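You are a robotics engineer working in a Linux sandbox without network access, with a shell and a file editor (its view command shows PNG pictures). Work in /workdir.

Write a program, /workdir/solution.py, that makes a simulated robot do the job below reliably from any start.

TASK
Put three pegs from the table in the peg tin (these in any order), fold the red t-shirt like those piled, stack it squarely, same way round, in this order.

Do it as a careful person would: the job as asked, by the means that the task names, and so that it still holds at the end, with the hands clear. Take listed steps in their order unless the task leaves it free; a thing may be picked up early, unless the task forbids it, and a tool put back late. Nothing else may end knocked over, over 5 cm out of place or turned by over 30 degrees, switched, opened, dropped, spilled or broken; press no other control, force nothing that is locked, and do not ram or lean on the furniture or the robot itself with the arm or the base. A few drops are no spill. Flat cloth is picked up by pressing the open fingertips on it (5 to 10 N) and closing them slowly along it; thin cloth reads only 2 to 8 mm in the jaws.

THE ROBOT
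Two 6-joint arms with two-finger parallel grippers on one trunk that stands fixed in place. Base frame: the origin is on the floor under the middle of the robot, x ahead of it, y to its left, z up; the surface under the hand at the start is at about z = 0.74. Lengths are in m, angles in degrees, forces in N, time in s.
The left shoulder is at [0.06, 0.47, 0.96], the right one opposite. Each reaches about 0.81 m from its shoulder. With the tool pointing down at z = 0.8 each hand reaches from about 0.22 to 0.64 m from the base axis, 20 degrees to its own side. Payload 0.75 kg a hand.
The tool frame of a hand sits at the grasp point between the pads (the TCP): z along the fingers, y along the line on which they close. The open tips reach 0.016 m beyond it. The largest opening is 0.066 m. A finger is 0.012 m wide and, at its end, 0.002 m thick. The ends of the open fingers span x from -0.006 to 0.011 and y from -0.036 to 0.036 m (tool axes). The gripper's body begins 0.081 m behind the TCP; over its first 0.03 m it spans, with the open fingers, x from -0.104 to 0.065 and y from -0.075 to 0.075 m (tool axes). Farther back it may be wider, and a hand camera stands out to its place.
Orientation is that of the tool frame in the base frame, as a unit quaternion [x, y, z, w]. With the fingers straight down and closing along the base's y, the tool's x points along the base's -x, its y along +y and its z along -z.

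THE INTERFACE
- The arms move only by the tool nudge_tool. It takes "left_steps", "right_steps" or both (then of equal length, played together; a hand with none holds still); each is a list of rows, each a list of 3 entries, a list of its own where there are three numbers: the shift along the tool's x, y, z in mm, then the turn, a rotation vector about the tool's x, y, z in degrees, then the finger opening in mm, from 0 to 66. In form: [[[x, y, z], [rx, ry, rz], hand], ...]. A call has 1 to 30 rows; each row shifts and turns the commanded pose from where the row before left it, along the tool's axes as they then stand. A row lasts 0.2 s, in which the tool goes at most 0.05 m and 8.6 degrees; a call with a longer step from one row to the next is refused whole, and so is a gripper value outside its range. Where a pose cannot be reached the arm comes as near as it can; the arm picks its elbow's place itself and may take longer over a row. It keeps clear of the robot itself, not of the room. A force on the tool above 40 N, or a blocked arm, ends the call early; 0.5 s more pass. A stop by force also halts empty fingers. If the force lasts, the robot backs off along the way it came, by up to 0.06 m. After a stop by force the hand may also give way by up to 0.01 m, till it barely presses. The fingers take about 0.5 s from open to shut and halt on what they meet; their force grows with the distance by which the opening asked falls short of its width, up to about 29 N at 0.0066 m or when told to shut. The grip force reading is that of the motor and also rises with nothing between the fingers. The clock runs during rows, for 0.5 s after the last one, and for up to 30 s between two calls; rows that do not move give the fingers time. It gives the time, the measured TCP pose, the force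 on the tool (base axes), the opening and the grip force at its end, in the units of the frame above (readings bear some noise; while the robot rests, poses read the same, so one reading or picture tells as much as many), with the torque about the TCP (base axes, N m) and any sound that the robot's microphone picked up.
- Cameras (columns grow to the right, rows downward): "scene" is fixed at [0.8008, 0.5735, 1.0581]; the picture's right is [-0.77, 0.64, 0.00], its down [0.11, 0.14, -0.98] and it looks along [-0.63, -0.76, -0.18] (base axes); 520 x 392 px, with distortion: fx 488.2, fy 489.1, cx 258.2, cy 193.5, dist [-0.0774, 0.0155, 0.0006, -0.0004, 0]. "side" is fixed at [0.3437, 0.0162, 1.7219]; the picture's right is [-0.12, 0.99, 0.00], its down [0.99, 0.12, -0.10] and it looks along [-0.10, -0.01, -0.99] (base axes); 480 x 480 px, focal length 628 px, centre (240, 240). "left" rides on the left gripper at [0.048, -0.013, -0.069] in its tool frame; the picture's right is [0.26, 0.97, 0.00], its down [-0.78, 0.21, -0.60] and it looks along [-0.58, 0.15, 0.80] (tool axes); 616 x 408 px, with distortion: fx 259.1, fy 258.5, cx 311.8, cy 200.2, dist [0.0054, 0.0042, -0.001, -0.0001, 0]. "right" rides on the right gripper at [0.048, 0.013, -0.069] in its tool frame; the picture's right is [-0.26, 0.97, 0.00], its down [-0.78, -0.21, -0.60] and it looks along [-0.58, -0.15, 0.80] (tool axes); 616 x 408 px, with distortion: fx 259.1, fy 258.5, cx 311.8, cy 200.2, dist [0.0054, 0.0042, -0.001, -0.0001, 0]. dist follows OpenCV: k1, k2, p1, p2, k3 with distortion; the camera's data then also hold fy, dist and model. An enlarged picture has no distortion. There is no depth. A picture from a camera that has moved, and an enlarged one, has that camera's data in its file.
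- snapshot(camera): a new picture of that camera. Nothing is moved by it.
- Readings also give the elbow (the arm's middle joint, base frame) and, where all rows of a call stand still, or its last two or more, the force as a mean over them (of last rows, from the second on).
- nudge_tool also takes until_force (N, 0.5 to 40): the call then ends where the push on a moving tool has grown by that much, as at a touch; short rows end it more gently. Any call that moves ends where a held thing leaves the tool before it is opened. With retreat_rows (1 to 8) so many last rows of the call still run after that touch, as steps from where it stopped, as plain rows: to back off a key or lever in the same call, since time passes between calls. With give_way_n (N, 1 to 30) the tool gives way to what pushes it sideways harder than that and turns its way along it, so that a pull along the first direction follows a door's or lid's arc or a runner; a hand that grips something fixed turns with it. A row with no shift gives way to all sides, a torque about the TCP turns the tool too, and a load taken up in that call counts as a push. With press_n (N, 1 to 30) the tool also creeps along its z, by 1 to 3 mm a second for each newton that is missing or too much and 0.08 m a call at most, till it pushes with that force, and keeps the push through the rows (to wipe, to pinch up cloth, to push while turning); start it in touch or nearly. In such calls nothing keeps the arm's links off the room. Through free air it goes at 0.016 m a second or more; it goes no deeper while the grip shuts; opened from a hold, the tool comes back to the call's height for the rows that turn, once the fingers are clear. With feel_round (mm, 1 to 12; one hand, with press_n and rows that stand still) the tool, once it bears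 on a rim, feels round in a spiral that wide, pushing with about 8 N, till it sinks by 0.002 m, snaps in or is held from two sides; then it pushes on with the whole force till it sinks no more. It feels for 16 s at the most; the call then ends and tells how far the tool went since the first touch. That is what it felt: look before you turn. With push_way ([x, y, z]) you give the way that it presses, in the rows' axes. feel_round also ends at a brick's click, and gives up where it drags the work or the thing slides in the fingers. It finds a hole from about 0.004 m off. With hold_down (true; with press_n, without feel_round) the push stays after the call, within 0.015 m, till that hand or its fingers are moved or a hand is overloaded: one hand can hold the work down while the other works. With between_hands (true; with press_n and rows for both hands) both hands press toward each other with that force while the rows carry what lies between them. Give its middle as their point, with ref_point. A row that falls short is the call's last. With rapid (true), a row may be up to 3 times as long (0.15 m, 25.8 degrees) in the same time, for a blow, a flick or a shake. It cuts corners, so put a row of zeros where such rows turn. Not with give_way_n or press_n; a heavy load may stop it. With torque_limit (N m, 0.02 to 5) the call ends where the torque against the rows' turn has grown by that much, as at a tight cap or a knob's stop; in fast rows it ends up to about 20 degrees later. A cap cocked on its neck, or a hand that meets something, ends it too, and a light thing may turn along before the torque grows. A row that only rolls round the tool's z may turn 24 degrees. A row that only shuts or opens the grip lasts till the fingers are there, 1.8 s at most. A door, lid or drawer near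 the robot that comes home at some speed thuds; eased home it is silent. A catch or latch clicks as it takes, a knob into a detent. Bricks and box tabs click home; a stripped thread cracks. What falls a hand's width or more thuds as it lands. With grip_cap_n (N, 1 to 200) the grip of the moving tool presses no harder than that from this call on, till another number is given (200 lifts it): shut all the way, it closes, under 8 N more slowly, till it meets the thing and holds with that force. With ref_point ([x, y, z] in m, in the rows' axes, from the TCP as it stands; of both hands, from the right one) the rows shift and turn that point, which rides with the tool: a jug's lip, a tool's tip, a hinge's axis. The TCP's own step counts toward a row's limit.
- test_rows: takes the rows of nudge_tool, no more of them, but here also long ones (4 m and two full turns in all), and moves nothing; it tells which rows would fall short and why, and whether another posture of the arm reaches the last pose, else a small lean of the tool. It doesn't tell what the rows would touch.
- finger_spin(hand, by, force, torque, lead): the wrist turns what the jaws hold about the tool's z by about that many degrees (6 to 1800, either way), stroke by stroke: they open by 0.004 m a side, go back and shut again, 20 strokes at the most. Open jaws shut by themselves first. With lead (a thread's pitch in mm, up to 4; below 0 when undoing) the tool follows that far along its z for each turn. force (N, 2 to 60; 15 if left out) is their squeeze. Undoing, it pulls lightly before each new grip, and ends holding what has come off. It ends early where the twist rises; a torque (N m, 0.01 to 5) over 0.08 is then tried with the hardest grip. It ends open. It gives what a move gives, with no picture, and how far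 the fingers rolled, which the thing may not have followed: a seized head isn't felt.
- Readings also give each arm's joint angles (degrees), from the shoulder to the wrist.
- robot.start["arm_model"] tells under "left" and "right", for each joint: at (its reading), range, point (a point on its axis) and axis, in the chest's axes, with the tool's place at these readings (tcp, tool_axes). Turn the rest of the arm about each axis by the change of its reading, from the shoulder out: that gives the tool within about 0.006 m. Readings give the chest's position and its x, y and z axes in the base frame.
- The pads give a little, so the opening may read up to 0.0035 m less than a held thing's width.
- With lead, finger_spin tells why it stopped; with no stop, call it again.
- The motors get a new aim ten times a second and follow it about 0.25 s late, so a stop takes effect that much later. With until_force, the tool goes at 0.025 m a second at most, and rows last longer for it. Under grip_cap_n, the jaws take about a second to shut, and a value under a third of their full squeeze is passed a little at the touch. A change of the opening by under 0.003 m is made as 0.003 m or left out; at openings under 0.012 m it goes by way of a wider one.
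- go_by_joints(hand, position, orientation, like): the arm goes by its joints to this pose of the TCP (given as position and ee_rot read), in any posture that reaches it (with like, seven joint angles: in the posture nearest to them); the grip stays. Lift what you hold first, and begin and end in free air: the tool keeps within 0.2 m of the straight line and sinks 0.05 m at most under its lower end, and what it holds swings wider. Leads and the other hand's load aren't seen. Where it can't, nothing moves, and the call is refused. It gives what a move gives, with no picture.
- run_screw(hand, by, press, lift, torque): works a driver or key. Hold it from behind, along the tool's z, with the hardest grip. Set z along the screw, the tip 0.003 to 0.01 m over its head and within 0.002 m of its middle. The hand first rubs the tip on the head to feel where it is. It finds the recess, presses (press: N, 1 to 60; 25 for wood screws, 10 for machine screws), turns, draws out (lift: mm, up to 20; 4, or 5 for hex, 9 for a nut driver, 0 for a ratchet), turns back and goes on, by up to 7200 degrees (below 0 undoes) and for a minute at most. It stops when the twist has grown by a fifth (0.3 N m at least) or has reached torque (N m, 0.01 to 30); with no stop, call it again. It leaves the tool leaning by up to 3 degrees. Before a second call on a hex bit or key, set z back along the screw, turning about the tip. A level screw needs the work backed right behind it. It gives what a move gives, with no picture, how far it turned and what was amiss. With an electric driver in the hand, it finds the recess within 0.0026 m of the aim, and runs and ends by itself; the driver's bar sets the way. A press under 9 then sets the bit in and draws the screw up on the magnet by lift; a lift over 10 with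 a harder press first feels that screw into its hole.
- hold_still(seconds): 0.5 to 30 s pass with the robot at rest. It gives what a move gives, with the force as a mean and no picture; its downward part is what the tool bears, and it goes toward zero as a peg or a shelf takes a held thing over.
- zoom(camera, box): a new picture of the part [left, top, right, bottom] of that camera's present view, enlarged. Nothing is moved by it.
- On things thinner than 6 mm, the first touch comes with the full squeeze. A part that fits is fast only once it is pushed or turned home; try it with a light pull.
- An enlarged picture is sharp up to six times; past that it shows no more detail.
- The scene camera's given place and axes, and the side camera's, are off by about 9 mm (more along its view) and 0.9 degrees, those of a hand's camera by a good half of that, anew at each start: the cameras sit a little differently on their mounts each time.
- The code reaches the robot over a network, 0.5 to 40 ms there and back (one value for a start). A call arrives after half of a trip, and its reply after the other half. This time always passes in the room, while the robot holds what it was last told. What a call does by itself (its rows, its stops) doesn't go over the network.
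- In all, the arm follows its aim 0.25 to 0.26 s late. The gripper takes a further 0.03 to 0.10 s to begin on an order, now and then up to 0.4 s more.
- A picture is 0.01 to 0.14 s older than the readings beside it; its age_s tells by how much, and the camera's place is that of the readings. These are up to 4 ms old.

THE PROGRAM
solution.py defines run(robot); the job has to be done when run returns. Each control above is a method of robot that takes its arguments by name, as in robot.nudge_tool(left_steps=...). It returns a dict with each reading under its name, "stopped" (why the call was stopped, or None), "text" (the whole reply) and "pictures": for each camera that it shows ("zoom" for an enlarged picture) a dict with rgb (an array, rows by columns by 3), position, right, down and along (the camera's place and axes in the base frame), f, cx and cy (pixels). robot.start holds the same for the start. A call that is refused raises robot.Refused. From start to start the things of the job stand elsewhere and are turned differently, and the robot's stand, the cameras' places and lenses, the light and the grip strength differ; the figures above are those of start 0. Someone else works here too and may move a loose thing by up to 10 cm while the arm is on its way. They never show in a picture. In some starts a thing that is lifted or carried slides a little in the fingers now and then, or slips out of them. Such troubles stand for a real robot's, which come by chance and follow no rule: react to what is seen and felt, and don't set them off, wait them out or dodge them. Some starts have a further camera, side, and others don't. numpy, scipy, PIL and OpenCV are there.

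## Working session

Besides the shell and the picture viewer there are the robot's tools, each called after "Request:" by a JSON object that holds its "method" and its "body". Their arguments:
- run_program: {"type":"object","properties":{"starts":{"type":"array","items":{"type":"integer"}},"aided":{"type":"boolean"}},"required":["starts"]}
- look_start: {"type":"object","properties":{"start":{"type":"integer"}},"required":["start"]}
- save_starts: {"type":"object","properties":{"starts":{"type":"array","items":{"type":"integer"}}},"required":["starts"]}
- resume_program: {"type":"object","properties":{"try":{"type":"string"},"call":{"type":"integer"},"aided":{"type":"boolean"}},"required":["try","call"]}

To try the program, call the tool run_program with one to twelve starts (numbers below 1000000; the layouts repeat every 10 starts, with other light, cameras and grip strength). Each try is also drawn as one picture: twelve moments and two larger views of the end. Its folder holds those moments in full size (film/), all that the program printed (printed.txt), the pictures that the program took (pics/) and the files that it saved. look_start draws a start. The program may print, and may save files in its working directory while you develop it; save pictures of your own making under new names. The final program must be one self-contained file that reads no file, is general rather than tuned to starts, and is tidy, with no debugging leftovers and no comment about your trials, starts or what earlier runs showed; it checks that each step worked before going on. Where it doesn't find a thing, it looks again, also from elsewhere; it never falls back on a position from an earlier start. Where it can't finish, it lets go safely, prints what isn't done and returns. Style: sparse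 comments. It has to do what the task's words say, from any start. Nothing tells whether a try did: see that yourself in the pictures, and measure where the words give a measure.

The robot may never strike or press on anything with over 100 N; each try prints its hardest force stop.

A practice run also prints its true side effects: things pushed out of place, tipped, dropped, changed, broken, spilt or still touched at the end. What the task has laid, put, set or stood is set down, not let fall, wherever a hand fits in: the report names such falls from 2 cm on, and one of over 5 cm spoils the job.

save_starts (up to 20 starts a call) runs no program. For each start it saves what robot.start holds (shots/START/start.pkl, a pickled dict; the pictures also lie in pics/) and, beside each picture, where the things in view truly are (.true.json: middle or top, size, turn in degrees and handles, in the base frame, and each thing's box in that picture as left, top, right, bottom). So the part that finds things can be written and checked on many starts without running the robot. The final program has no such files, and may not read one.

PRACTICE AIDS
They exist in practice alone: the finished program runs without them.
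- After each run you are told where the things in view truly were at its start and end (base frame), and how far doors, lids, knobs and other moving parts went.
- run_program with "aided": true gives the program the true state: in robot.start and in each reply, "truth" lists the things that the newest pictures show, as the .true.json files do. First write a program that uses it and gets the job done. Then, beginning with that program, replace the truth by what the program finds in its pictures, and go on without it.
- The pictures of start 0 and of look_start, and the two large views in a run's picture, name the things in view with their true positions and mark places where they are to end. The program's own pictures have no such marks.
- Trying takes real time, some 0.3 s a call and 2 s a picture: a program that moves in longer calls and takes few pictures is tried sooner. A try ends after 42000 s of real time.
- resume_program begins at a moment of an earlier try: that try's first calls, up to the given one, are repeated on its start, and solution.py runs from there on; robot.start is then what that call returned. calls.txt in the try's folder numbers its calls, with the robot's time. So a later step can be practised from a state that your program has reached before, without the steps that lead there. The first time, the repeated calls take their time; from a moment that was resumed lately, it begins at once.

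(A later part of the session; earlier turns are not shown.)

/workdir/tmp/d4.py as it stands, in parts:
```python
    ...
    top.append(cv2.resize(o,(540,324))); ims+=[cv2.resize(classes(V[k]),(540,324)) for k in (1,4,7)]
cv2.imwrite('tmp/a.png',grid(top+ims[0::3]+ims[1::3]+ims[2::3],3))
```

Request:
{"method": "run_program", "body": {"starts": [76,77,78,79,80,81,82,83,84,85,86,87], "aided": false}}

```text
start 76: the program ran to its end; ended at 405 s after 314 calls; force stops 0; side effects: none; picture: runs/030_start76/film.png
truly, at the start (base frame, m): peg middle [0.325, -0.361, 0.748], turned -162.0 degrees; peg tin top [0.614, -0.096, 0.744], turned 93.0 degrees; peg middle [0.327, -0.242, 0.748], turned 58.0 degrees; peg middle [0.391, -0.249, 0.748], turned -69.0 degrees; red t-shirt middle [0.356, 0.101, 0.773], its own corners (two of the hem, then the upper outer ends) [[0.311, 0.018, 0.742], [0.274, 0.191, 0.745], [0.345, 0.169, 0.741], [0.361, 0.08, 0.741]], the middle of its top edge [0.368, 0.168, 0.742], 18% lying open; peg jaw middle [0.315, -0.241, 0.748], turned to -0.0 degrees (shut 0.0, open 17.0); peg jaw middle [0.399, -0.241, 0.748], turned to -0.0 degrees (shut 0.0, open 17.0); peg jaw middle [0.333, -0.37, 0.748], turned to -0.0 degrees (shut 0.0, open 17.0); peg tin middle [0.614, -0.096, 0.76], turned 93.0 degrees; folded yellow t-shirt middle [0.462, -0.544, 0.771], turned -81.0 degrees; folded blue t-shirt middle [0.464, -0.547, 0.75], turned -84.0 degrees
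truly, at the end (base frame, m): peg middle [0.613, -0.102, 0.752], turned -139.0 degrees; peg tin top [0.619, -0.096, 0.744], turned 93.0 degrees; peg middle [0.628, -0.079, 0.752], turned 44.0 degrees; peg middle [0.617, -0.108, 0.763], turned -130.0 degrees; red t-shirt middle [0.458, -0.544, 0.795], its own corners (two of the hem, then the upper outer ends) [[0.518, -0.474, 0.792], [0.512, -0.541, 0.796], [0.49, -0.574, 0.795], [0.485, -0.576, 0.809]], the middle of its top edge [0.568, -0.513, 0.783], 28% lying open; peg jaw middle [0.628, -0.111, 0.765], turned to -0.0 degrees (shut 0.0, open 17.0)
truly, parts that move: peg jaw turns from 0 (shut) to 17 (open) degrees: -0 at the start, -0 to -0 on the way, -0 at the end; peg jaw turns from 0 (shut) to 17 (open) degrees: -0 at the start, -0 to -0 on the way, -0 at the end; peg jaw turns from 0 (shut) to 17 (open) degrees: -0 at the start, -0 to -0 on the way, -0 at the end; peg jaw turns from 0 (shut) to 17 (open) degrees: -0 at the start, -0 to -0 on the way, -0 at the end; peg jaw turns from 0 (shut) to 17 (open) degrees: -0 at the start, -0 to -0 on the way, -0 at the end; peg jaw turns from 0 (shut) to 17 (open) degrees: -0 at the start, -0 to -0 on the way, -0 at the end; peg jaw turns from 0 (shut) to 17 (open) degrees: -0 at the start, -0 to -0 on the way, -0 at the end; peg jaw turns from 0 (shut) to 17 (open) degrees: -0 at the start, -0 to -0 on the way, -0 at the end
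Done.

start 77: the program ran to its end; ended at 484 s after 361 calls; force stops 0; side effects: none; picture: runs/030_start77/film.png
truly, at the start (base frame, m): peg middle [0.293, -0.2, 0.748], turned 14.0 degrees; peg tin top [0.431, -0.156, 0.744], turned -21.0 degrees; peg middle [0.236, -0.09, 0.748], turned -97.0 degrees; peg middle [0.222, -0.21, 0.748], turned 102.0 degrees; red t-shirt middle [0.294, 0.139, 0.773], its own corners (two of the hem, then the upper outer ends) [[0.264, 0.049, 0.742], [0.198, 0.213, 0.745], [0.272, 0.204, 0.741], [0.303, 0.119, 0.741]], the middle of its top edge [0.294, 0.206, 0.742], 18% lying open; folded yellow t-shirt middle [0.37, -0.381, 0.771], turned -79.0 degrees; peg tin middle [0.431, -0.156, 0.76], turned -21.0 degrees; peg jaw middle [0.286, -0.191, 0.748], turned to -0.0 degrees (shut 0.0, open 17.0); folded blue t-shirt middle [0.372, -0.383, 0.75], turned -82.0 degrees; peg jaw middle [0.213, -0.217, 0.748], turned to -0.0 degrees (shut 0.0, open 17.0); peg jaw middle [0.247, -0.086, 0.748], turned to -0.0 degrees (shut 0.0, open 17.0)
truly, at the end (base frame, m): peg middle [0.452, -0.145, 0.752], turned -36.0 degrees; peg tin top [0.437, -0.155, 0.744], turned -20.0 degrees; peg middle [0.423, -0.158, 0.752], turned 145.0 degrees; peg middle [0.432, -0.146, 0.747], turned -37.0 degrees; red t-shirt middle [0.374, -0.379, 0.795], its own corners (two of the hem, then the upper outer ends) [[0.433, -0.342, 0.79], [0.421, -0.384, 0.789], [0.424, -0.406, 0.792], [0.374, -0.345, 0.805]], the middle of its top edge [0.499, -0.373, 0.783], 29% lying open; peg jaw middle [0.421, -0.17, 0.752], turned to -0.0 degrees (shut 0.0, open 17.0); peg jaw middle [0.428, -0.142, 0.757], turned to -0.0 degrees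 (shut 0.0, open 17.0); peg tin middle [0.437, -0.155, 0.76], turned -20.0 degrees; peg jaw middle [0.454, -0.133, 0.752], turned to -0.0 degrees (shut 0.0, open 17.0); folded yellow t-shirt middle [0.383, -0.375, 0.771], turned -83.0 degrees; folded blue t-shirt middle [0.386, -0.371, 0.75], turned -85.0 degrees
truly, parts that move: peg jaw turns from 0 (shut) to 17 (open) degrees: -0 at the start, -0 to -0 on the way, -0 at the end; peg jaw turns from 0 (shut) to 17 (open) degrees: -0 at the start, -0 to -0 on the way, -0 at the end; peg jaw turns from 0 (shut) to 17 (open) degrees: -0 at the start, -0 to -0 on the way, -0 at the end; peg jaw turns from 0 (shut) to 17 (open) degrees: -0 at the start, -0 to -0 on the way, -0 at the end; peg jaw turns from 0 (shut) to 17 (open) degrees: -0 at the start, -0 to -0 on the way, -0 at the end; peg jaw turns from 0 (shut) to 17 (open) degrees: -0 at the start, -0 to -0 on the way, -0 at the end; peg jaw turns from 0 (shut) to 17 (open) degrees: -0 at the start, -0 to -0 on the way, -0 at the end; peg jaw turns from 0 (shut) to 17 (open) degrees: -0 at the start, -0 to -0 on the way, -0 at the end
Done.

start 78: the program ran to its end; ended at 391 s after 310 calls; force stops 0; side effects: none; picture: runs/030_start78/film.png
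truly, at the start (base frame, m): peg middle [0.274, -0.14, 0.748], turned -104.0 degrees; peg tin top [0.469, -0.159, 0.744], turned -123.0 degrees; peg middle [0.351, -0.148, 0.748], turned -81.0 degrees; peg middle [0.321, -0.228, 0.748], turned 4.0 degrees; red t-shirt middle [0.431, 0.138, 0.773], its own corners (two of the hem, then the upper outer ends) [[0.382, 0.057, 0.742], [0.354, 0.231, 0.745], [0.424, 0.206, 0.741], [0.435, 0.117, 0.741]], the middle of its top edge [0.446, 0.204, 0.742], 18% lying open; peg jaw middle [0.36, -0.141, 0.748], turned to -0.0 degrees (shut 0.0, open 17.0); peg jaw middle [0.285, -0.138, 0.748], turned to -0.0 degrees (shut 0.0, open 17.0); peg tin middle [0.469, -0.159, 0.76], turned -123.0 degrees; peg jaw middle [0.315, -0.218, 0.748], turned to -0.0 degrees (shut 0.0, open 17.0); folded yellow t-shirt middle [0.466, -0.4, 0.771], turned -72.0 degrees; folded blue t-shirt middle [0.468, -0.405, 0.75], turned -74.0 degrees
truly, at the end (base frame, m): peg middle [0.489, -0.158, 0.752], turned -111.0 degrees; peg tin top [0.478, -0.157, 0.744], turned -122.0 degrees; peg middle [0.469, -0.151, 0.752], turned 75.0 degrees; peg middle [0.485, -0.167, 0.768], turned -110.0 degrees; red t-shirt middle [0.47, -0.404, 0.795], its own corners (two of the hem, then the upper outer ends) [[0.531, -0.36, 0.79], [0.514, -0.392, 0.795], [0.494, -0.422, 0.791], [0.496, -0.442, 0.802]], the middle of its top edge [0.588, -0.371, 0.783], 29% lying open; peg jaw middle [0.458, -0.154, 0.752], turned to -0.0 degrees (shut 0.0, open 17.0); peg jaw middle [0.496, -0.166, 0.768], turned to -0.0 degrees (shut 0.0, open 17.0); peg tin middle [0.478, -0.157, 0.76], turned -122.0 degrees; peg jaw middle [0.5, -0.156, 0.752], turned to -0.0 degrees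 (shut 0.0, open 17.0); folded yellow t-shirt middle [0.478, -0.393, 0.771], turned -71.0 degrees; folded blue t-shirt middle [0.48, -0.391, 0.75], turned -74.0 degrees
truly, parts that move: peg jaw turns from 0 (shut) to 17 (open) degrees: -0 at the start, -0 to -0 on the way, -0 at the end; peg jaw turns from 0 (shut) to 17 (open) degrees: -0 at the start, -0 to -0 on the way, -0 at the end; peg jaw turns from 0 (shut) to 17 (open) degrees: -0 at the start, -0 to -0 on the way, -0 at the end; peg jaw turns from 0 (shut) to 17 (open) degrees: -0 at the start, -0 to -0 on the way, -0 at the end; peg jaw turns from 0 (shut) to 17 (open) degrees: -0 at the start, -0 to -0 on the way, -0 at the end; peg jaw turns from 0 (shut) to 17 (open) degrees: -0 at the start, -0 to -0 on the way, -0 at the end; peg jaw turns from 0 (shut) to 17 (open) degrees: -0 at the start, -0 to -0 on the way, -0 at the end; peg jaw turns from 0 (shut) to 17 (open) degrees: -0 at the start, -0 to -0 on the way, -0 at the end
Done.

start 79: the program ran to its end; ended at 416 s after 320 calls; force stops 0; side effects: none; picture: runs/030_start79/film.png
truly, at the start (base frame, m): peg middle [0.327, -0.089, 0.748], turned -74.0 degrees; peg tin top [0.663, -0.11, 0.744], turned -9.0 degrees; peg middle [0.291, -0.192, 0.748], turned 178.0 degrees; peg middle [0.262, -0.116, 0.748], turned -90.0 degrees; red t-shirt middle [0.348, 0.241, 0.773], its own corners (two of the hem, then the upper outer ends) [[0.323, 0.15, 0.742], [0.247, 0.31, 0.745], [0.322, 0.305, 0.741], [0.357, 0.222, 0.741]], the middle of its top edge [0.344, 0.308, 0.742], 18% lying open; peg jaw middle [0.296, -0.202, 0.748], turned to -0.0 degrees (shut 0.0, open 17.0); folded yellow t-shirt middle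 [0.383, -0.341, 0.771], turned -74.0 degrees; peg jaw middle [0.335, -0.081, 0.748], turned to -0.0 degrees (shut 0.0, open 17.0); peg jaw middle [0.272, -0.111, 0.748], turned to -0.0 degrees (shut 0.0, open 17.0); folded blue t-shirt middle [0.385, -0.344, 0.75], turned -76.0 degrees; peg tin middle [0.663, -0.11, 0.76], turned -9.0 degrees
truly, at the end (base frame, m): peg middle [0.639, -0.103, 0.752], turned -144.0 degrees; peg tin top [0.665, -0.109, 0.744], turned -9.0 degrees; peg middle [0.669, -0.108, 0.752], turned -146.0 degrees; peg middle [0.641, -0.102, 0.768], turned -145.0 degrees; red t-shirt middle [0.374, -0.342, 0.795], its own corners (two of the hem, then the upper outer ends) [[0.44, -0.306, 0.791], [0.408, -0.313, 0.795], [0.4, -0.347, 0.796], [0.384, -0.365, 0.803]], the middle of its top edge [0.497, -0.31, 0.783], 30% lying open; folded yellow t-shirt middle [0.395, -0.335, 0.771], turned -78.0 degrees; folded blue t-shirt middle [0.397, -0.328, 0.75], turned -79.0 degrees
truly, parts that move: peg jaw turns from 0 (shut) to 17 (open) degrees: -0 at the start, -0 to -0 on the way, -0 at the end; peg jaw turns from 0 (shut) to 17 (open) degrees: -0 at the start, -0 to -0 on the way, -0 at the end; peg jaw turns from 0 (shut) to 17 (open) degrees: -0 at the start, -0 to -0 on the way, -0 at the end; peg jaw turns from 0 (shut) to 17 (open) degrees: -0 at the start, -0 to -0 on the way, -0 at the end; peg jaw turns from 0 (shut) to 17 (open) degrees: -0 at the start, -0 to -0 on the way, -0 at the end; peg jaw turns from 0 (shut) to 17 (open) degrees: -0 at the start, -0 to -0 on the way, -0 at the end; peg jaw turns from 0 (shut) to 17 (open) degrees: -0 at the start, -0 to -0 on the way, -0 at the end; peg jaw turns from 0 (shut) to 17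 (open) degrees: -0 at the start, -0 to -0 on the way, -0 at the end
Done.

start 80: the program ran to its end; ended at 397 s after 304 calls; force stops 0; side effects: none; picture: runs/030_start80/film.png
truly, at the start (base frame, m): peg middle [0.299, -0.151, 0.748], turned 75.0 degrees; peg tin top [0.486, -0.113, 0.744], turned 148.0 degrees; peg middle [0.39, -0.256, 0.748], turned -13.0 degrees; peg middle [0.369, -0.158, 0.748], turned -94.0 degrees; red t-shirt middle [0.431, 0.148, 0.773], its own corners (two of the hem, then the upper outer ends) [[0.406, 0.057, 0.742], [0.33, 0.216, 0.745], [0.404, 0.212, 0.741], [0.44, 0.129, 0.741]], the middle of its top edge [0.426, 0.216, 0.742], 18% lying open; peg jaw middle [0.387, -0.245, 0.748], turned to -0.0 degrees (shut 0.0, open 17.0); peg jaw middle [0.379, -0.153, 0.748], turned to -0.0 degrees (shut 0.0, open 17.0); peg jaw middle [0.288, -0.153, 0.748], turned to -0.0 degrees (shut 0.0, open 17.0); peg tin middle [0.486, -0.113, 0.76], turned 148.0 degrees; folded yellow t-shirt middle [0.381, -0.444, 0.771], turned -89.0 degrees; folded blue t-shirt middle [0.38, -0.453, 0.75], turned -92.0 degrees
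truly, at the end (base frame, m): peg middle [0.51, -0.102, 0.752], turned 134.0 degrees; peg tin top [0.494, -0.116, 0.744], turned 146.0 degrees; peg middle [0.475, -0.125, 0.752], turned -52.0 degrees; peg middle [0.494, -0.101, 0.768], turned -52.0 degrees; red t-shirt middle [0.366, -0.445, 0.795], its own corners (two of the hem, then the upper outer ends) [[0.442, -0.427, 0.79], [0.421, -0.472, 0.79], [0.373, -0.53, 0.798], [0.352, -0.452, 0.795]], the middle of its top edge [0.486, -0.438, 0.783], 27% lying open; peg jaw middle [0.48, -0.115, 0.752], turned to -0.0 degrees (shut 0.0, open 17.0); peg jaw middle [0.499, -0.09, 0.768], turned to -0.0 degrees (shut 0.0, open 17.0); peg tin middle [0.494, -0.116, 0.76], turned 146.0 degrees; peg jaw middle [0.506, -0.113, 0.752], turned to -0.0 degrees (shut 0.0, open 17.0); folded yellow t-shirt middle [0.381, -0.441, 0.771], turned -95.0 degrees; folded blue t-shirt middle [0.382, -0.444, 0.75], turned -96.0 degrees
truly, parts that move: peg jaw turns from 0 (shut) to 17 (open) degrees: -0 at the start, -0 to -0 on the way, -0 at the end; peg jaw turns from 0 (shut) to 17 (open) degrees: -0 at the start, -0 to -0 on the way, -0 at the end; peg jaw turns from 0 (shut) to 17 (open) degrees: -0 at the start, -0 to -0 on the way, -0 at the end; peg jaw turns from 0 (shut) to 17 (open) degrees: -0 at the start, -0 to -0 on the way, -0 at the end; peg jaw turns from 0 (shut) to 17 (open) degrees: -0 at the start, -0 to -0 on the way, -0 at the end; peg jaw turns from 0 (shut) to 17 (open) degrees: -0 at the start, -0 to -0 on the way, -0 at the end; peg jaw turns from 0 (shut) to 17 (open) degrees: -0 at the start, -0 to -0 on the way, -0 at the end; peg jaw turns from 0 (shut) to 17 (open) degrees: -0 at the start, -0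 to -0 on the way, -0 at the end
Done.

start 81: the program ran to its end; ended at 471 s after 363 calls; force stops 0; side effects: none; picture: runs/030_start81/film.png
truly, at the start (base frame, m): peg middle [0.227, -0.165, 0.748], turned -128.0 degrees; peg tin top [0.693, -0.176, 0.744], turned -46.0 degrees; peg middle [0.265, -0.265, 0.748], turned 54.0 degrees; peg middle [0.33, -0.16, 0.748], turned 71.0 degrees; red t-shirt middle [0.376, 0.122, 0.773], its own corners (two of the hem, then the upper outer ends) [[0.3, 0.064, 0.742], [0.337, 0.237, 0.745], [0.393, 0.188, 0.741], [0.371, 0.101, 0.741]], the middle of its top edge [0.413, 0.178, 0.742], 18% lying open; peg jaw middle [0.319, -0.162, 0.748], turned to -0.0 degrees (shut 0.0, open 17.0); peg jaw middle [0.254, -0.263, 0.748], turned to -0.0 degrees (shut 0.0, open 17.0); peg jaw middle [0.238, -0.168, 0.748], turned to -0.0 degrees (shut 0.0, open 17.0); folded yellow t-shirt middle [0.427, -0.459, 0.771], turned -95.0 degrees; folded blue t-shirt middle [0.425, -0.472, 0.75], turned -97.0 degrees
truly, at the end (base frame, m): peg middle [0.69, -0.161, 0.752], turned 10.0 degrees; peg tin top [0.698, -0.185, 0.744], turned -46.0 degrees; peg middle [0.723, -0.201, 0.752], turned 15.0 degrees; peg middle [0.699, -0.173, 0.752], turned -163.0 degrees; red t-shirt middle [0.414, -0.456, 0.797], its own corners (two of the hem, then the upper outer ends) [[0.453, -0.441, 0.789], [0.453, -0.455, 0.789], [0.456, -0.456, 0.792], [0.467, -0.432, 0.798]], the middle of its top edge [0.539, -0.462, 0.783], 26% lying open; folded yellow t-shirt middle [0.432, -0.453, 0.771], turned -95.0 degrees; folded blue t-shirt middle [0.434, -0.455, 0.75], turned -96.0 degrees
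truly, parts that move: peg jaw turns from 0 (shut) to 17 (open) degrees: -0 at the start, -0 to -0 on the way, -0 at the end; peg jaw turns from 0 (shut) to 17 (open) degrees: -0 at the start, -0 to -0 on the way, -0 at the end; peg jaw turns from 0 (shut) to 17 (open) degrees: -0 at the start, -0 to -0 on the way, -0 at the end; peg jaw turns from 0 (shut) to 17 (open) degrees: -0 at the start, -0 to -0 on the way, -0 at the end; peg jaw turns from 0 (shut) to 17 (open) degrees: -0 at the start, -0 to -0 on the way, -0 at the end; peg jaw turns from 0 (shut) to 17 (open) degrees: -0 at the start, -0 to -0 on the way, -0 at the end; peg jaw turns from 0 (shut) to 17 (open) degrees: -0 at the start, -0 to -0 on the way, -0 at the end; peg jaw turns from 0 (shut) to 17 (open) degrees: -0 at the start, -0 to -0 on the way, -0 at the end
Done.

start 82: the program ran to its end; ended at 429 s after 326 calls; force stops 0; side effects: none; picture: runs/030_start82/film.png
truly, at the start (base frame, m): peg middle [0.258, -0.195, 0.748], turned -74.0 degrees; peg tin top [0.666, -0.174, 0.744], turned -2.0 degrees; peg middle [0.321, -0.187, 0.748], turned -62.0 degrees; peg middle [0.326, -0.266, 0.748], turned -165.0 degrees; red t-shirt middle [0.389, 0.129, 0.773], its own corners (two of the hem, then the upper outer ends) [[0.326, 0.058, 0.742], [0.329, 0.235, 0.745], [0.393, 0.198, 0.741], [0.389, 0.108, 0.741]], the middle of its top edge [0.415, 0.191, 0.742], 18% lying open; peg jaw middle [0.334, -0.275, 0.748], turned to -0.0 degrees (shut 0.0, open 17.0); peg jaw middle [0.327, -0.177, 0.748], turned to -0.0 degrees (shut 0.0, open 17.0); peg jaw middle [0.267, -0.187, 0.748], turned to -0.0 degrees (shut 0.0, open 17.0); folded yellow t-shirt middle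 [0.374, -0.487, 0.771], turned -63.0 degrees; folded blue t-shirt middle [0.377, -0.499, 0.75], turned -66.0 degrees; peg tin middle [0.666, -0.174, 0.76], turned -2.0 degrees
truly, at the end (base frame, m): peg middle [0.658, -0.187, 0.752], turned -166.0 degrees; peg tin top [0.667, -0.175, 0.744], turned -2.0 degrees; peg middle [0.653, -0.153, 0.752], turned -169.0 degrees; peg middle [0.669, -0.171, 0.747], turned -167.0 degrees; red t-shirt middle [0.378, -0.502, 0.796], its own corners (two of the hem, then the upper outer ends) [[0.426, -0.482, 0.803], [0.435, -0.496, 0.789], [0.412, -0.523, 0.797], [0.363, -0.474, 0.8]], the middle of its top edge [0.484, -0.454, 0.783], 28% lying open; folded yellow t-shirt middle [0.393, -0.495, 0.771], turned -72.0 degrees; folded blue t-shirt middle [0.387, -0.479, 0.75], turned -70.0 degrees
truly, parts that move: peg jaw turns from 0 (shut) to 17 (open) degrees: -0 at the start, -0 to -0 on the way, -0 at the end; peg jaw turns from 0 (shut) to 17 (open) degrees: -0 at the start, -0 to -0 on the way, -0 at the end; peg jaw turns from 0 (shut) to 17 (open) degrees: -0 at the start, -0 to -0 on the way, -0 at the end; peg jaw turns from 0 (shut) to 17 (open) degrees: -0 at the start, -0 to -0 on the way, -0 at the end; peg jaw turns from 0 (shut) to 17 (open) degrees: -0 at the start, -0 to -0 on the way, -0 at the end; peg jaw turns from 0 (shut) to 17 (open) degrees: -0 at the start, -0 to -0 on the way, -0 at the end; peg jaw turns from 0 (shut) to 17 (open) degrees: -0 at the start, -0 to -0 on the way, -0 at the end; peg jaw turns from 0 (shut) to 17 (open) degrees: -0 at the start, -0 to -0 on the way, -0 at the end
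Done.

start 83: the program ran to its end; ended at 379 s after 301 calls; force stops 0; side effects: none; picture: runs/030_start83/film.png
truly, at the start (base frame, m): peg middle [0.31, -0.233, 0.748], turned 17.0 degrees; peg tin top [0.441, -0.056, 0.744], turned -111.0 degrees; peg middle [0.259, -0.169, 0.748], turned -142.0 degrees; peg middle [0.325, -0.15, 0.748], turned -87.0 degrees; red t-shirt middle [0.429, 0.186, 0.773], its own corners (two of the hem, then the upper outer ends) [[0.35, 0.134, 0.742], [0.398, 0.304, 0.745], [0.451, 0.251, 0.741], [0.423, 0.165, 0.741]], the middle of its top edge [0.47, 0.24, 0.742], 18% lying open; peg jaw middle [0.302, -0.225, 0.748], turned to -0.0 degrees (shut 0.0, open 17.0); peg jaw middle [0.335, -0.144, 0.748], turned to -0.0 degrees (shut 0.0, open 17.0); peg jaw middle [0.269, -0.174, 0.748], turned to -0.0 degrees (shut 0.0, open 17.0); folded yellow t-shirt middle [0.42, -0.393, 0.771], turned -95.0 degrees; peg tin middle [0.441, -0.056, 0.76], turned -111.0 degrees; folded blue t-shirt middle [0.418, -0.405, 0.75], turned -98.0 degrees
truly, at the end (base frame, m): peg middle [0.453, -0.062, 0.752], turned -99.0 degrees; peg tin top [0.443, -0.063, 0.744], turned -111.0 degrees; peg middle [0.423, -0.063, 0.752], turned -96.0 degrees; peg middle [0.461, -0.075, 0.768], turned 80.0 degrees; red t-shirt middle [0.406, -0.39, 0.797], its own corners (two of the hem, then the upper outer ends) [[0.46, -0.377, 0.795], [0.444, -0.381, 0.795], [0.434, -0.402, 0.791], [0.439, -0.373, 0.793]], the middle of its top edge [0.517, -0.391, 0.786], 26% lying open; peg jaw middle [0.45, -0.078, 0.768], turned to -0.0 degrees (shut 0.0, open 17.0); peg jaw middle [0.434, -0.059, 0.752], turned to -0.0 degrees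 (shut 0.0, open 17.0); peg tin middle [0.443, -0.063, 0.76], turned -111.0 degrees; folded yellow t-shirt middle [0.423, -0.392, 0.771], turned -92.0 degrees; peg jaw middle [0.464, -0.059, 0.752], turned to -0.0 degrees (shut 0.0, open 17.0); folded blue t-shirt middle [0.424, -0.395, 0.75], turned -94.0 degrees
truly, parts that move: peg jaw turns from 0 (shut) to 17 (open) degrees: -0 at the start, -0 to -0 on the way, -0 at the end; peg jaw turns from 0 (shut) to 17 (open) degrees: -0 at the start, -0 to -0 on the way, -0 at the end; peg jaw turns from 0 (shut) to 17 (open) degrees: -0 at the start, -0 to -0 on the way, -0 at the end; peg jaw turns from 0 (shut) to 17 (open) degrees: -0 at the start, -0 to -0 on the way, -0 at the end; peg jaw turns from 0 (shut) to 17 (open) degrees: -0 at the start, -0 to -0 on the way, -0 at the end; peg jaw turns from 0 (shut) to 17 (open) degrees: -0 at the start, -0 to -0 on the way, -0 at the end; peg jaw turns from 0 (shut) to 17 (open) degrees: -0 at the start, -0 to -0 on the way, -0 at the end; peg jaw turns from 0 (shut) to 17 (open) degrees: -0 at the start, -0 to -0 on the way, -0 at the end
Done.

start 84: the program ran to its end; ended at 423 s after 327 calls; force stops 0; side effects: none; picture: runs/030_start84/film.png
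truly, at the start (base frame, m): peg middle [0.351, -0.191, 0.748], turned -176.0 degrees; peg tin top [0.724, -0.215, 0.744], turned -2.0 degrees; peg middle [0.332, -0.124, 0.748], turned -69.0 degrees; peg middle [0.277, -0.195, 0.748], turned -89.0 degrees; red t-shirt middle [0.451, 0.157, 0.773], its own corners (two of the hem, then the upper outer ends) [[0.434, 0.064, 0.742], [0.344, 0.216, 0.745], [0.419, 0.218, 0.741], [0.462, 0.138, 0.741]], the middle of its top edge [0.44, 0.223, 0.742], 18% lying open; peg jaw middle [0.34, -0.116, 0.748], turned to -0.0 degrees (shut 0.0, open 17.0); peg jaw middle [0.357, -0.201, 0.748], turned to -0.0 degrees (shut 0.0, open 17.0); peg jaw middle [0.287, -0.189, 0.748], turned to -0.0 degrees (shut 0.0, open 17.0); folded yellow t-shirt middle [0.489, -0.375, 0.771], turned -103.0 degrees; folded blue t-shirt middle [0.486, -0.385, 0.75], turned -106.0 degrees
truly, at the end (base frame, m): peg middle [0.712, -0.226, 0.752], turned 178.0 degrees; peg tin top [0.724, -0.217, 0.744], turned -2.0 degrees; peg middle [0.717, -0.197, 0.752], turned -169.0 degrees; peg middle [0.738, -0.228, 0.768], turned 175.0 degrees; red t-shirt middle [0.472, -0.367, 0.796], its own corners (two of the hem, then the upper outer ends) [[0.545, -0.365, 0.794], [0.519, -0.38, 0.796], [0.499, -0.386, 0.791], [0.477, -0.344, 0.799]], the middle of its top edge [0.586, -0.387, 0.783], 26% lying open; folded yellow t-shirt middle [0.486, -0.37, 0.771], turned -99.0 degrees; folded blue t-shirt middle [0.484, -0.377, 0.75], turned -99.0 degrees
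truly, parts that move: peg jaw turns from 0 (shut) to 17 (open) degrees: -0 at the start, -0 to -0 on the way, -0 at the end; peg jaw turns from 0 (shut) to 17 (open) degrees: -0 at the start, -0 to -0 on the way, -0 at the end; peg jaw turns from 0 (shut) to 17 (open) degrees: -0 at the start, -0 to -0 on the way, -0 at the end; peg jaw turns from 0 (shut) to 17 (open) degrees: -0 at the start, -0 to -0 on the way, -0 at the end; peg jaw turns from 0 (shut) to 17 (open) degrees: -0 at the start, -0 to -0 on the way, -0 at the end; peg jaw turns from 0 (shut) to 17 (open) degrees: -0 at the start, -0 to -0 on the way, -0 at the end; peg jaw turns from 0 (shut) to 17 (open) degrees: -0 at the start, -0 to -0 on the way, -0 at the end; peg jaw turns from 0 (shut) to 17 (open) degrees: -0 at the start, -0 to -0 on the way, -0 at the end
Done.

start 85: the program ran to its end; ended at 395 s after 301 calls; force stops 0; side effects: none; picture: runs/030_start85/film.png
truly, at the start (base frame, m): peg middle [0.357, -0.278, 0.748], turned 179.0 degrees; peg tin top [0.433, -0.059, 0.744], turned -5.0 degrees; peg middle [0.34, -0.179, 0.748], turned -92.0 degrees; peg middle [0.278, -0.142, 0.748], turned 158.0 degrees; red t-shirt middle [0.414, 0.184, 0.773], its own corners (two of the hem, then the upper outer ends) [[0.339, 0.125, 0.742], [0.373, 0.299, 0.745], [0.43, 0.251, 0.741], [0.41, 0.163, 0.741]], the middle of its top edge [0.45, 0.241, 0.742], 19% lying open; peg jaw middle [0.362, -0.288, 0.748], turned to -0.0 degrees (shut 0.0, open 17.0); peg jaw middle [0.351, -0.174, 0.748], turned to -0.0 degrees (shut 0.0, open 17.0); peg tin middle [0.433, -0.059, 0.76], turned -5.0 degrees; peg jaw middle [0.279, -0.154, 0.748], turned to -0.0 degrees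 (shut 0.0, open 17.0); folded yellow t-shirt middle [0.403, -0.425, 0.771], turned -77.0 degrees; folded blue t-shirt middle [0.405, -0.428, 0.75], turned -79.0 degrees
truly, at the end (base frame, m): peg middle [0.444, -0.076, 0.752], turned -163.0 degrees; peg tin top [0.435, -0.061, 0.744], turned -5.0 degrees; peg middle [0.426, -0.04, 0.752], turned -170.0 degrees; peg middle [0.423, -0.066, 0.747], turned -171.0 degrees; red t-shirt middle [0.398, -0.421, 0.795], its own corners (two of the hem, then the upper outer ends) [[0.464, -0.386, 0.793], [0.44, -0.405, 0.787], [0.426, -0.44, 0.79], [0.402, -0.448, 0.804]], the middle of its top edge [0.517, -0.393, 0.787], 28% lying open; peg jaw middle [0.428, -0.066, 0.757], turned to -0.0 degrees (shut 0.0, open 17.0); peg jaw middle [0.452, -0.084, 0.752], turned to -0.0 degrees (shut 0.0, open 17.0); peg tin middle [0.435, -0.061, 0.76], turned -5.0 degrees; peg jaw middle [0.433, -0.05, 0.752], turned to -0.0 degrees (shut 0.0, open 17.0); folded yellow t-shirt middle [0.414, -0.42, 0.771], turned -80.0 degrees; folded blue t-shirt middle [0.417, -0.415, 0.75], turned -83.0 degrees
truly, parts that move: peg jaw turns from 0 (shut) to 17 (open) degrees: -0 at the start, -0 to -0 on the way, -0 at the end; peg jaw turns from 0 (shut) to 17 (open) degrees: -0 at the start, -0 to -0 on the way, -0 at the end; peg jaw turns from 0 (shut) to 17 (open) degrees: -0 at the start, -0 to -0 on the way, -0 at the end; peg jaw turns from 0 (shut) to 17 (open) degrees: -0 at the start, -0 to -0 on the way, -0 at the end; peg jaw turns from 0 (shut) to 17 (open) degrees: -0 at the start, -0 to -0 on the way, -0 at the end; peg jaw turns from 0 (shut) to 17 (open) degrees: -0 at the start, -0 to -0 on the way, -0 at the end; peg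 jaw turns from 0 (shut) to 17 (open) degrees: -0 at the start, -0 to -0 on the way, -0 at the end; peg jaw turns from 0 (shut) to 17 (open) degrees: -0 at the start, -0 to -0 on the way, -0 at the end
Done.

start 86: the program ran to its end; ended at 427 s after 326 calls; force stops 0; side effects: none; picture: runs/030_start86/film.png
truly, at the start (base frame, m): peg middle [0.325, -0.361, 0.748], turned -162.0 degrees; peg tin top [0.614, -0.096, 0.744], turned 93.0 degrees; peg middle [0.327, -0.242, 0.748], turned 58.0 degrees; peg middle [0.391, -0.249, 0.748], turned -69.0 degrees; red t-shirt middle [0.356, 0.101, 0.773], its own corners (two of the hem, then the upper outer ends) [[0.311, 0.018, 0.742], [0.274, 0.191, 0.745], [0.345, 0.169, 0.741], [0.361, 0.08, 0.741]], the middle of its top edge [0.368, 0.168, 0.742], 18% lying open; peg jaw middle [0.333, -0.37, 0.748], turned to -0.0 degrees (shut 0.0, open 17.0); peg jaw middle [0.315, -0.241, 0.748], turned to -0.0 degrees (shut 0.0, open 17.0); peg jaw middle [0.399, -0.241, 0.748], turned to -0.0 degrees (shut 0.0, open 17.0); folded yellow t-shirt middle [0.462, -0.544, 0.771], turned -81.0 degrees; folded blue t-shirt middle [0.464, -0.547, 0.75], turned -84.0 degrees; peg tin middle [0.614, -0.096, 0.76], turned 93.0 degrees
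truly, at the end (base frame, m): peg middle [0.602, -0.112, 0.752], turned -139.0 degrees; peg tin top [0.615, -0.094, 0.744], turned 93.0 degrees; peg middle [0.62, -0.077, 0.752], turned 48.0 degrees; peg middle [0.624, -0.125, 0.757], turned -132.0 degrees; red t-shirt middle [0.449, -0.548, 0.794], its own corners (two of the hem, then the upper outer ends) [[0.475, -0.404, 0.742], [0.501, -0.542, 0.794], [0.471, -0.585, 0.798], [0.444, -0.511, 0.787]], the middle of its top edge [0.572, -0.541, 0.783], 32% lying open; peg jaw middle [0.613, -0.116, 0.752], turned to -0.0 degrees (shut 0.0, open 17.0)
truly, parts that move: peg jaw turns from 0 (shut) to 17 (open) degrees: -0 at the start, -0 to -0 on the way, -0 at the end; peg jaw turns from 0 (shut) to 17 (open) degrees: -0 at the start, -0 to -0 on the way, -0 at the end; peg jaw turns from 0 (shut) to 17 (open) degrees: -0 at the start, -0 to -0 on the way, -0 at the end; peg jaw turns from 0 (shut) to 17 (open) degrees: -0 at the start, -0 to -0 on the way, -0 at the end; peg jaw turns from 0 (shut) to 17 (open) degrees: -0 at the start, -0 to -0 on the way, -0 at the end; peg jaw turns from 0 (shut) to 17 (open) degrees: -0 at the start, -0 to -0 on the way, -0 at the end; peg jaw turns from 0 (shut) to 17 (open) degrees: -0 at the start, -0 to -0 on the way, -0 at the end; peg jaw turns from 0 (shut) to 17 (open) degrees: -0 at the start, -0 to -0 on the way, -0 at the end
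Done.

start 87: the program ran to its end; ended at 408 s after 307 calls; force stops 0; side effects: none; picture: runs/030_start87/film.png
truly, at the start (base frame, m): peg middle [0.293, -0.2, 0.748], turned 14.0 degrees; peg tin top [0.431, -0.156, 0.744], turned -21.0 degrees; peg middle [0.236, -0.09, 0.748], turned -97.0 degrees; peg middle [0.222, -0.21, 0.748], turned 102.0 degrees; red t-shirt middle [0.294, 0.139, 0.773], its own corners (two of the hem, then the upper outer ends) [[0.264, 0.049, 0.742], [0.198, 0.213, 0.745], [0.272, 0.204, 0.741], [0.303, 0.119, 0.741]], the middle of its top edge [0.294, 0.206, 0.742], 18% lying open; peg tin middle [0.431, -0.156, 0.76], turned -21.0 degrees; peg jaw middle [0.286, -0.191, 0.748], turned to -0.0 degrees (shut 0.0, open 17.0); folded yellow t-shirt middle [0.37, -0.381, 0.771], turned -79.0 degrees; peg jaw middle [0.213, -0.217, 0.748], turned to -0.0 degrees (shut 0.0, open 17.0); peg jaw middle [0.247, -0.086, 0.748], turned to -0.0 degrees (shut 0.0, open 17.0); folded blue t-shirt middle [0.372, -0.383, 0.75], turned -82.0 degrees
truly, at the end (base frame, m): peg middle [0.455, -0.148, 0.752], turned -40.0 degrees; peg tin top [0.441, -0.16, 0.744], turned -21.0 degrees; peg middle [0.426, -0.166, 0.752], turned 144.0 degrees; peg middle [0.433, -0.156, 0.747], turned -37.0 degrees; red t-shirt middle [0.365, -0.373, 0.795], its own corners (two of the hem, then the upper outer ends) [[0.43, -0.348, 0.793], [0.425, -0.373, 0.79], [0.379, -0.396, 0.79], [0.358, -0.365, 0.789]], the middle of its top edge [0.491, -0.348, 0.783], 30% lying open; peg jaw middle [0.428, -0.153, 0.757], turned to -0.0 degrees (shut 0.0, open 17.0); peg jaw middle [0.425, -0.177, 0.752], turned to -0.0 degrees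 (shut 0.0, open 17.0); peg tin middle [0.441, -0.16, 0.76], turned -21.0 degrees; folded yellow t-shirt middle [0.381, -0.373, 0.771], turned -80.0 degrees; peg jaw middle [0.458, -0.137, 0.752], turned to -0.0 degrees (shut 0.0, open 17.0); folded blue t-shirt middle [0.384, -0.366, 0.75], turned -82.0 degrees
truly, parts that move: peg jaw turns from 0 (shut) to 17 (open) degrees: -0 at the start, -0 to -0 on the way, -0 at the end; peg jaw turns from 0 (shut) to 17 (open) degrees: -0 at the start, -0 to -0 on the way, -0 at the end; peg jaw turns from 0 (shut) to 17 (open) degrees: -0 at the start, -0 to -0 on the way, -0 at the end; peg jaw turns from 0 (shut) to 17 (open) degrees: -0 at the start, -0 to -0 on the way, -0 at the end; peg jaw turns from 0 (shut) to 17 (open) degrees: -0 at the start, -0 to -0 on the way, -0 at the end; peg jaw turns from 0 (shut) to 17 (open) degrees: -0 at the start, -0 to -0 on the way, -0 at the end; peg jaw turns from 0 (shut) to 17 (open) degrees: -0 at the start, -0 to -0 on the way, -0 at the end; peg jaw turns from 0 (shut) to 17 (open) degrees: -0 at the start, -0 to -0 on the way, -0 at the end
Done.
```

```bash
cd /workdir; ls runs/030_start86 runs/030_start86/film; ls runs/030_start86/pics | wc -l; ls runs/030_start86/pics | tail -40; tail -30 runs/030_start86/calls.txt | cut -c1-200; cat tmp/s1.py
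```

```text
runs/030_start86:
calls.txt
film
film.png
pics
printed.txt
solution.py

runs/030_start86/film:
00_0s.png
01_37s.png
02_55s.png
03_77s.png
04_101s.png
05_129s.png
06_158s.png
07_200s.png
08_247s.png
09_310s.png
10_363s.png
11_427s.png
264
307_right.json
307_right.png
309_left.json
309_left.png
310_right.json
310_right.png
320_left.json
320_left.png
321_right.json
321_right.png
323_left.json
323_left.png
324_right.json
324_right.png
334_left.json
334_left.png
335_right.json
335_right.png
337_left.json
337_left.png
338_right.json
338_right.png
348_left.json
348_left.png
349_right.json
349_right.png
351_left.json
351_left.png
352_right.json
352_right.png
354_left.json
354_left.png
355_right.json
355_right.png
357_left.json
357_left.png
363_left.json
363_left.png
364_right.json
364_right.png
297 389.7 s snapshot
298 392.3 s nudge_tool
299 392.3 s snapshot
300 392.4 s snapshot
301 397.6 s nudge_tool
302 398.6 s nudge_tool
303 399.7 s nudge_tool
304 400.8 s nudge_tool
305 402.2 s nudge_tool
306 402.9 s nudge_tool
307 404.4 s nudge_tool
308 407.2 s nudge_tool
309 407.2 s snapshot
310 407.3 s snapshot
311 409.8 s nudge_tool
312 409.9 s snapshot
313 409.9 s snapshot
314 412.7 s nudge_tool
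315 412.7 s snapshot
316 412.8 s snapshot
317 414.8 s nudge_tool
318 414.9 s snapshot
319 416.5 s nudge_tool
320 418.1 s nudge_tool
321 421.1 s nudge_tool
322 422.8 s nudge_tool
323 424.6 s nudge_tool
324 424.6 s snapshot
325 424.6 s snapshot
326 427.0 s nudge_tool
exec(open('/workdir/dev/load.py').read())
import re
run=sys.argv[1]; ims=[]
for s in sys.argv[2].split(','):
    L=load(f'{run}_start{s}')
    V=views_of(L,[e for e in L if e['who'].startswith('stacked_sq') and 'right' in e['pictures'] and e['call']=='snapshot'])
    if not V: continue
    txt=open(f'/workdir/runs/{run}_start{s}/log.txt').read()
    m=re.findall(r'SEE \S+work (\w+) place .* pile (\[.*\])',txt)[-1]; c=np.array(eval(m[1]))
    cl=Cloth(V,np.ones((ROWS,COLUMNS),bool),.794,.6); pts=to_thing(c,cl.points)
    over=np.r_[pts.max(0),-pts.min(0)]-np.tile([.229,.189],2)/2
    print(s,m[0],'over far,left,near,right',np.round(over*1e3))
    o=np.uint8(plan_rgb(V,.795)); drawbox(o,c,(.229,.189)); o=cut(o,c[0]+.18,c[0]-.18,c[1]+.18,c[1]-.18)
    ims.append(label(cv2.resize(o,(380,380),interpolation=cv2.INTER_CUBIC),f'{s} {m[0]}'))
ims+=[np.zeros((380,380,3),np.uint8)]*(-len(ims)%4)
save('a.png',grid(ims,4))
```

View /workdir/runs/030_start86/film.png

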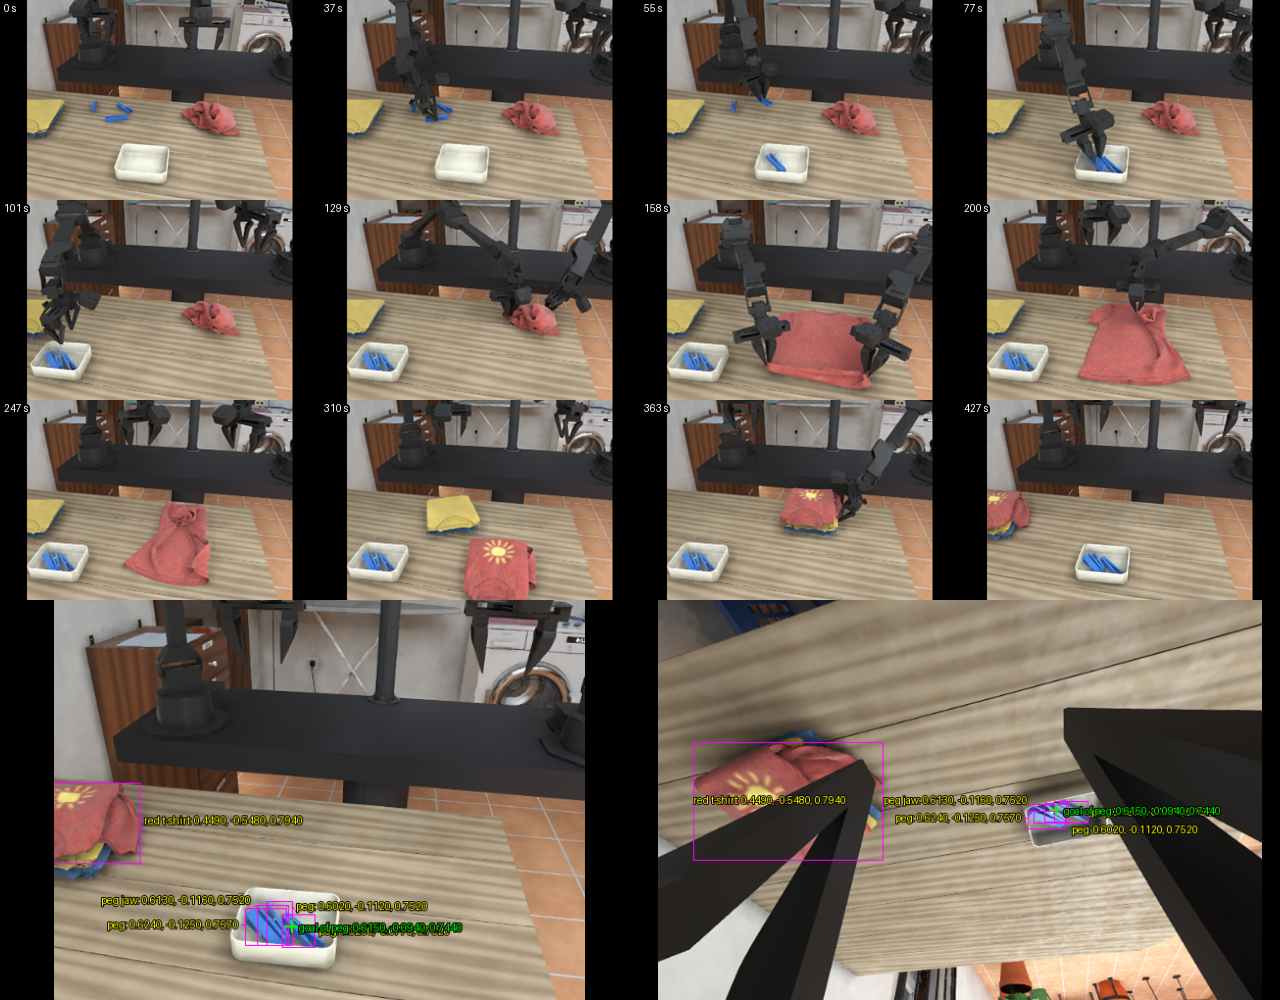

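```bash
cd /workdir && sed -n 44,66p src/b_vision.py; cat dev/load.py; cat runs/030_start86/pics/307_right.json; ls runs/030_start86/pics/*.png | xargs -n1 basename | tr '\n' ' '; echo; grep -c snapshot runs/030_start86/calls.txt; head -5 runs/030_start86/calls.txt
```

```text
class View:
    """A hand camera's picture, sorted into colours as they stand against the table's."""

    def __init__(self, picture, arm, reading):
        self.arm, self.reading = arm, reading
        self.lens = np.array([[picture["f"], 0, picture["cx"]],
                              [0, picture.get("fy", picture["f"]), picture["cy"]], [0, 0, 1]])
        self.given = (np.array(picture["position"]), Rotation.from_matrix(
            np.array([picture["right"], picture["down"], picture["along"]]).T).as_matrix())
        self.offsets = np.zeros(6)
        self.settle()
        rgb = cv2.undistort(picture["rgb"], self.lens, np.array(picture.get("dist", [0.0] * 5)))
        self.grey = np.log(rgb.mean(2) + 6).astype(np.float32)
        red, green, blue = np.moveaxis(np.log(blur(rgb, 0.9) + 6), 2, 0)
        colour = np.dstack([red - green, green - blue, (red + green + blue) / 3])
        seen = self.flat(colour)[cell([0.8, 0])[0].astype(int):cell([0.22, 0])[0].astype(int)]
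        seen = seen[::3, ::3].reshape(-1, 3)
        seen = seen[(seen[:, 2] > 4) & (seen[:, 2] < 5.45) & (norm(seen[:, :2] - [0.07, 0.14]) < 0.15)]
        wood = np.median(seen, 0) if len(seen) > 50 else np.array([0.07, 0.14, 5.0])
        warm, yellow, light = np.moveaxis(colour - wood, 2, 0)
        dull = (abs(warm) < 0.25) & (abs(yellow + 0.08) < 0.25)
        self.clear = ~grow(grow((light < -2) | dull & (light < -0.85), -3), 7)
import pickle,glob,sys
exec(''.join(open(f).read() for f in sorted(glob.glob('/workdir/src/[a-y]_*.py'))))
exec(open('/workdir/dev/show.py').read())
def load(d):
    L=pickle.load(open(f'/workdir/runs/{d}/log.pkl','rb')); last={}
    for e in L:
        last.update({k:v for k,v in e.items() if k.startswith(('left_','right_')) or k=='t'})
        for k,v in last.items(): e.setdefault(k,v)
    return L
def rgb_of(p): return cv2.imdecode(p['jpg'],1) if p.get('rgb') is None else p['rgb']
def views_of(L,es):
    arms={h:Arm(h,L[0]) for h in HANDS}; out=[]
    for e in es:
        for h in HANDS:
            if h in e['pictures']:
                if 'offsets' in e: arms[h].offsets=e['offsets'][h]
                p=dict(e['pictures'][h]); p['rgb']=rgb_of(p)
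                v=View(p,arms[h],(np.array(e[h+'_position']),Rotation.from_quat(e[h+'_ee_rot']).as_matrix())); v.rgb=cv2.undistort(p['rgb'],v.lens,np.array(p.get('dist',[0.]*5))); v.e=e; v.hand=h; out.append(v)
    return out
def save(name,img): cv2.imwrite('/workdir/tmp/'+name,np.ascontiguousarray(np.uint8(np.clip(img,0,255))[...,::-1]))
def plan_rgb(V,z):
    acc=np.zeros((ROWS,COLUMNS,3)); w=np.zeros((ROWS,COLUMNS))
    for v in V:
        s=v.shows(v.clear,z)*((v.place[2]-z)/norm(np.dstack([SPOTS-v.place[:2],np.full((ROWS,COLUMNS),v.place[2]-z)])))**8
        acc+=v.flat(v.rgb,z)*s[...,None]; w+=s
    return acc/(w[...,None]+1e-9)
def tagged(L,tag): return views_of(L,[e for e in L if e.get('tag')==tag])
def cut(o,x0=.74,x1=.2,y0=.3,y1=-.3):
    a,b=cell([x0,y0]).astype(int),cell([x1,y1]).astype(int); return np.uint8(o[a[0]:b[0],a[1]:b[1]].clip(0,255))
def peeked(L,tag,cam,k=-1):
    es=[e for e in L if e.get('tag')==tag and cam in e['pictures']]
    return rgb_of(es[k]['pictures'][cam]) if es else np.zeros((300,300,3),np.uint8)
def redcrop(im,size=260,pad=30):
    r=im.astype(float); m=(r[...,0]>1.45*r[...,1])&(r[...,2]>.85*r[...,1])&(r[...,0]>60)
    if m.sum()<50: return cv2.resize(im,(size,size))
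    y,x=np.nonzero(largest(grow(m,4))); h=max(np.ptp(y),np.ptp(x))/2+pad; c=((x.min()+x.max())/2,(y.min()+y.max())/2)
    return cv2.resize(cv2.getRectSubPix(im,(int(2*h),int(2*h)),c),(size,size),interpolation=cv2.INTER_CUBIC)
{"position": [0.3437, -0.128, 1.1166], "right": [-0.9842, 0.1588, -0.0775], "down": [0.1234, 0.9317, 0.3418], "along": [0.1265, 0.3269, -0.9366], "f": 259.1, "cx": 311.8, "cy": 200.2, "fy": 258.5, "dist": [0.0054, 0.0042, -0.001, -0.0001, 0], "model": "radial", "age_s": 0.031}000_left.png 000_right.png 000_scene.png 000_side.png 002_left.png 003_right.png 005_left.png 006_right.png 009_left.png 010_right.png 012_left.png 013_right.png 016_left.png 017_right.png 019_left.png 020_right.png 023_left.png 024_right.png 027_right.png 029_right.png 034_left.png 042_right.png 044_right.png 049_left.png 057_right.png 059_right.png 064_left.png 070_left.png 071_right.png 074_left.png 075_right.png 077_left.png 078_right.png 081_left.png 088_left.png 089_right.png 092_left.png 099_left.png 100_right.png 102_left.png 103_right.png 106_left.png 107_right.png 109_left.png 110_right.png 112_left.png 113_right.png 115_left.png 116_right.png 127_left.png 128_right.png 130_left.png 131_right.png 133_left.png 134_right.png 145_left.png 146_right.png 148_left.png 149_right.png 152_left.png 153_right.png 164_left.png 165_right.png 167_left.png 168_right.png 170_left.png 171_right.png 180_left.png 181_right.png 183_left.png 184_right.png 186_left.png 187_right.png 200_left.png 201_right.png 203_left.png 204_right.png 206_left.png 207_right.png 216_left.png 217_right.png 219_left.png 220_right.png 223_left.png 224_right.png 233_left.png 234_right.png 236_left.png 237_right.png 239_left.png 240_right.png 249_left.png 250_right.png 252_left.png 253_right.png 255_left.png 256_right.png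 258_left.png 259_right.png 262_left.png 263_right.png 273_left.png 274_right.png 276_left.png 277_right.png 287_left.png 288_right.png 290_left.png 291_right.png 303_left.png 304_right.png 306_left.png 307_right.png 309_left.png 310_right.png 320_left.png 321_right.png 323_left.png 324_right.png 334_left.png 335_right.png 337_left.png 338_right.png 348_left.png 349_right.png 351_left.png 352_right.png 354_left.png 355_right.png 357_left.png 363_left.png 364_right.png 
128
1 0.9 s nudge_tool
2 1.0 s snapshot
3 1.1 s snapshot
4 2.6 s nudge_tool
5 2.7 s snapshot
```

```bash
cd /workdir && python - <<'E'
import cv2,numpy as np,glob
ims=[]
for s in range(76,88):
    f=sorted(glob.glob(f'runs/030_start{s}/film/*.png'))[-1]
    im=cv2.imread(f); print(s,f,im.shape)
    im=im[100:330,0:260]
    im=cv2.resize(im,(390,345),interpolation=cv2.INTER_CUBIC); cv2.putText(im,str(s),(5,25),0,.8,(0,255,0),2); ims.append(im)
cv2.imwrite('tmp/a.png',np.vstack([np.hstack(ims[i:i+4]) for i in (0,4,8)]))
E
```

```text
76 runs/030_start76/film/11_405s.png (400, 640, 3)
77 runs/030_start77/film/11_484s.png (400, 640, 3)
78 runs/030_start78/film/11_391s.png (400, 640, 3)
79 runs/030_start79/film/11_416s.png (400, 640, 3)
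80 runs/030_start80/film/11_397s.png (400, 640, 3)
81 runs/030_start81/film/11_471s.png (400, 640, 3)
82 runs/030_start82/film/11_429s.png (400, 640, 3)
83 runs/030_start83/film/11_379s.png (400, 640, 3)
84 runs/030_start84/film/11_423s.png (400, 640, 3)
85 runs/030_start85/film/11_395s.png (400, 640, 3)
86 runs/030_start86/film/11_427s.png (400, 640, 3)
87 runs/030_start87/film/11_408s.png (400, 640, 3)
```

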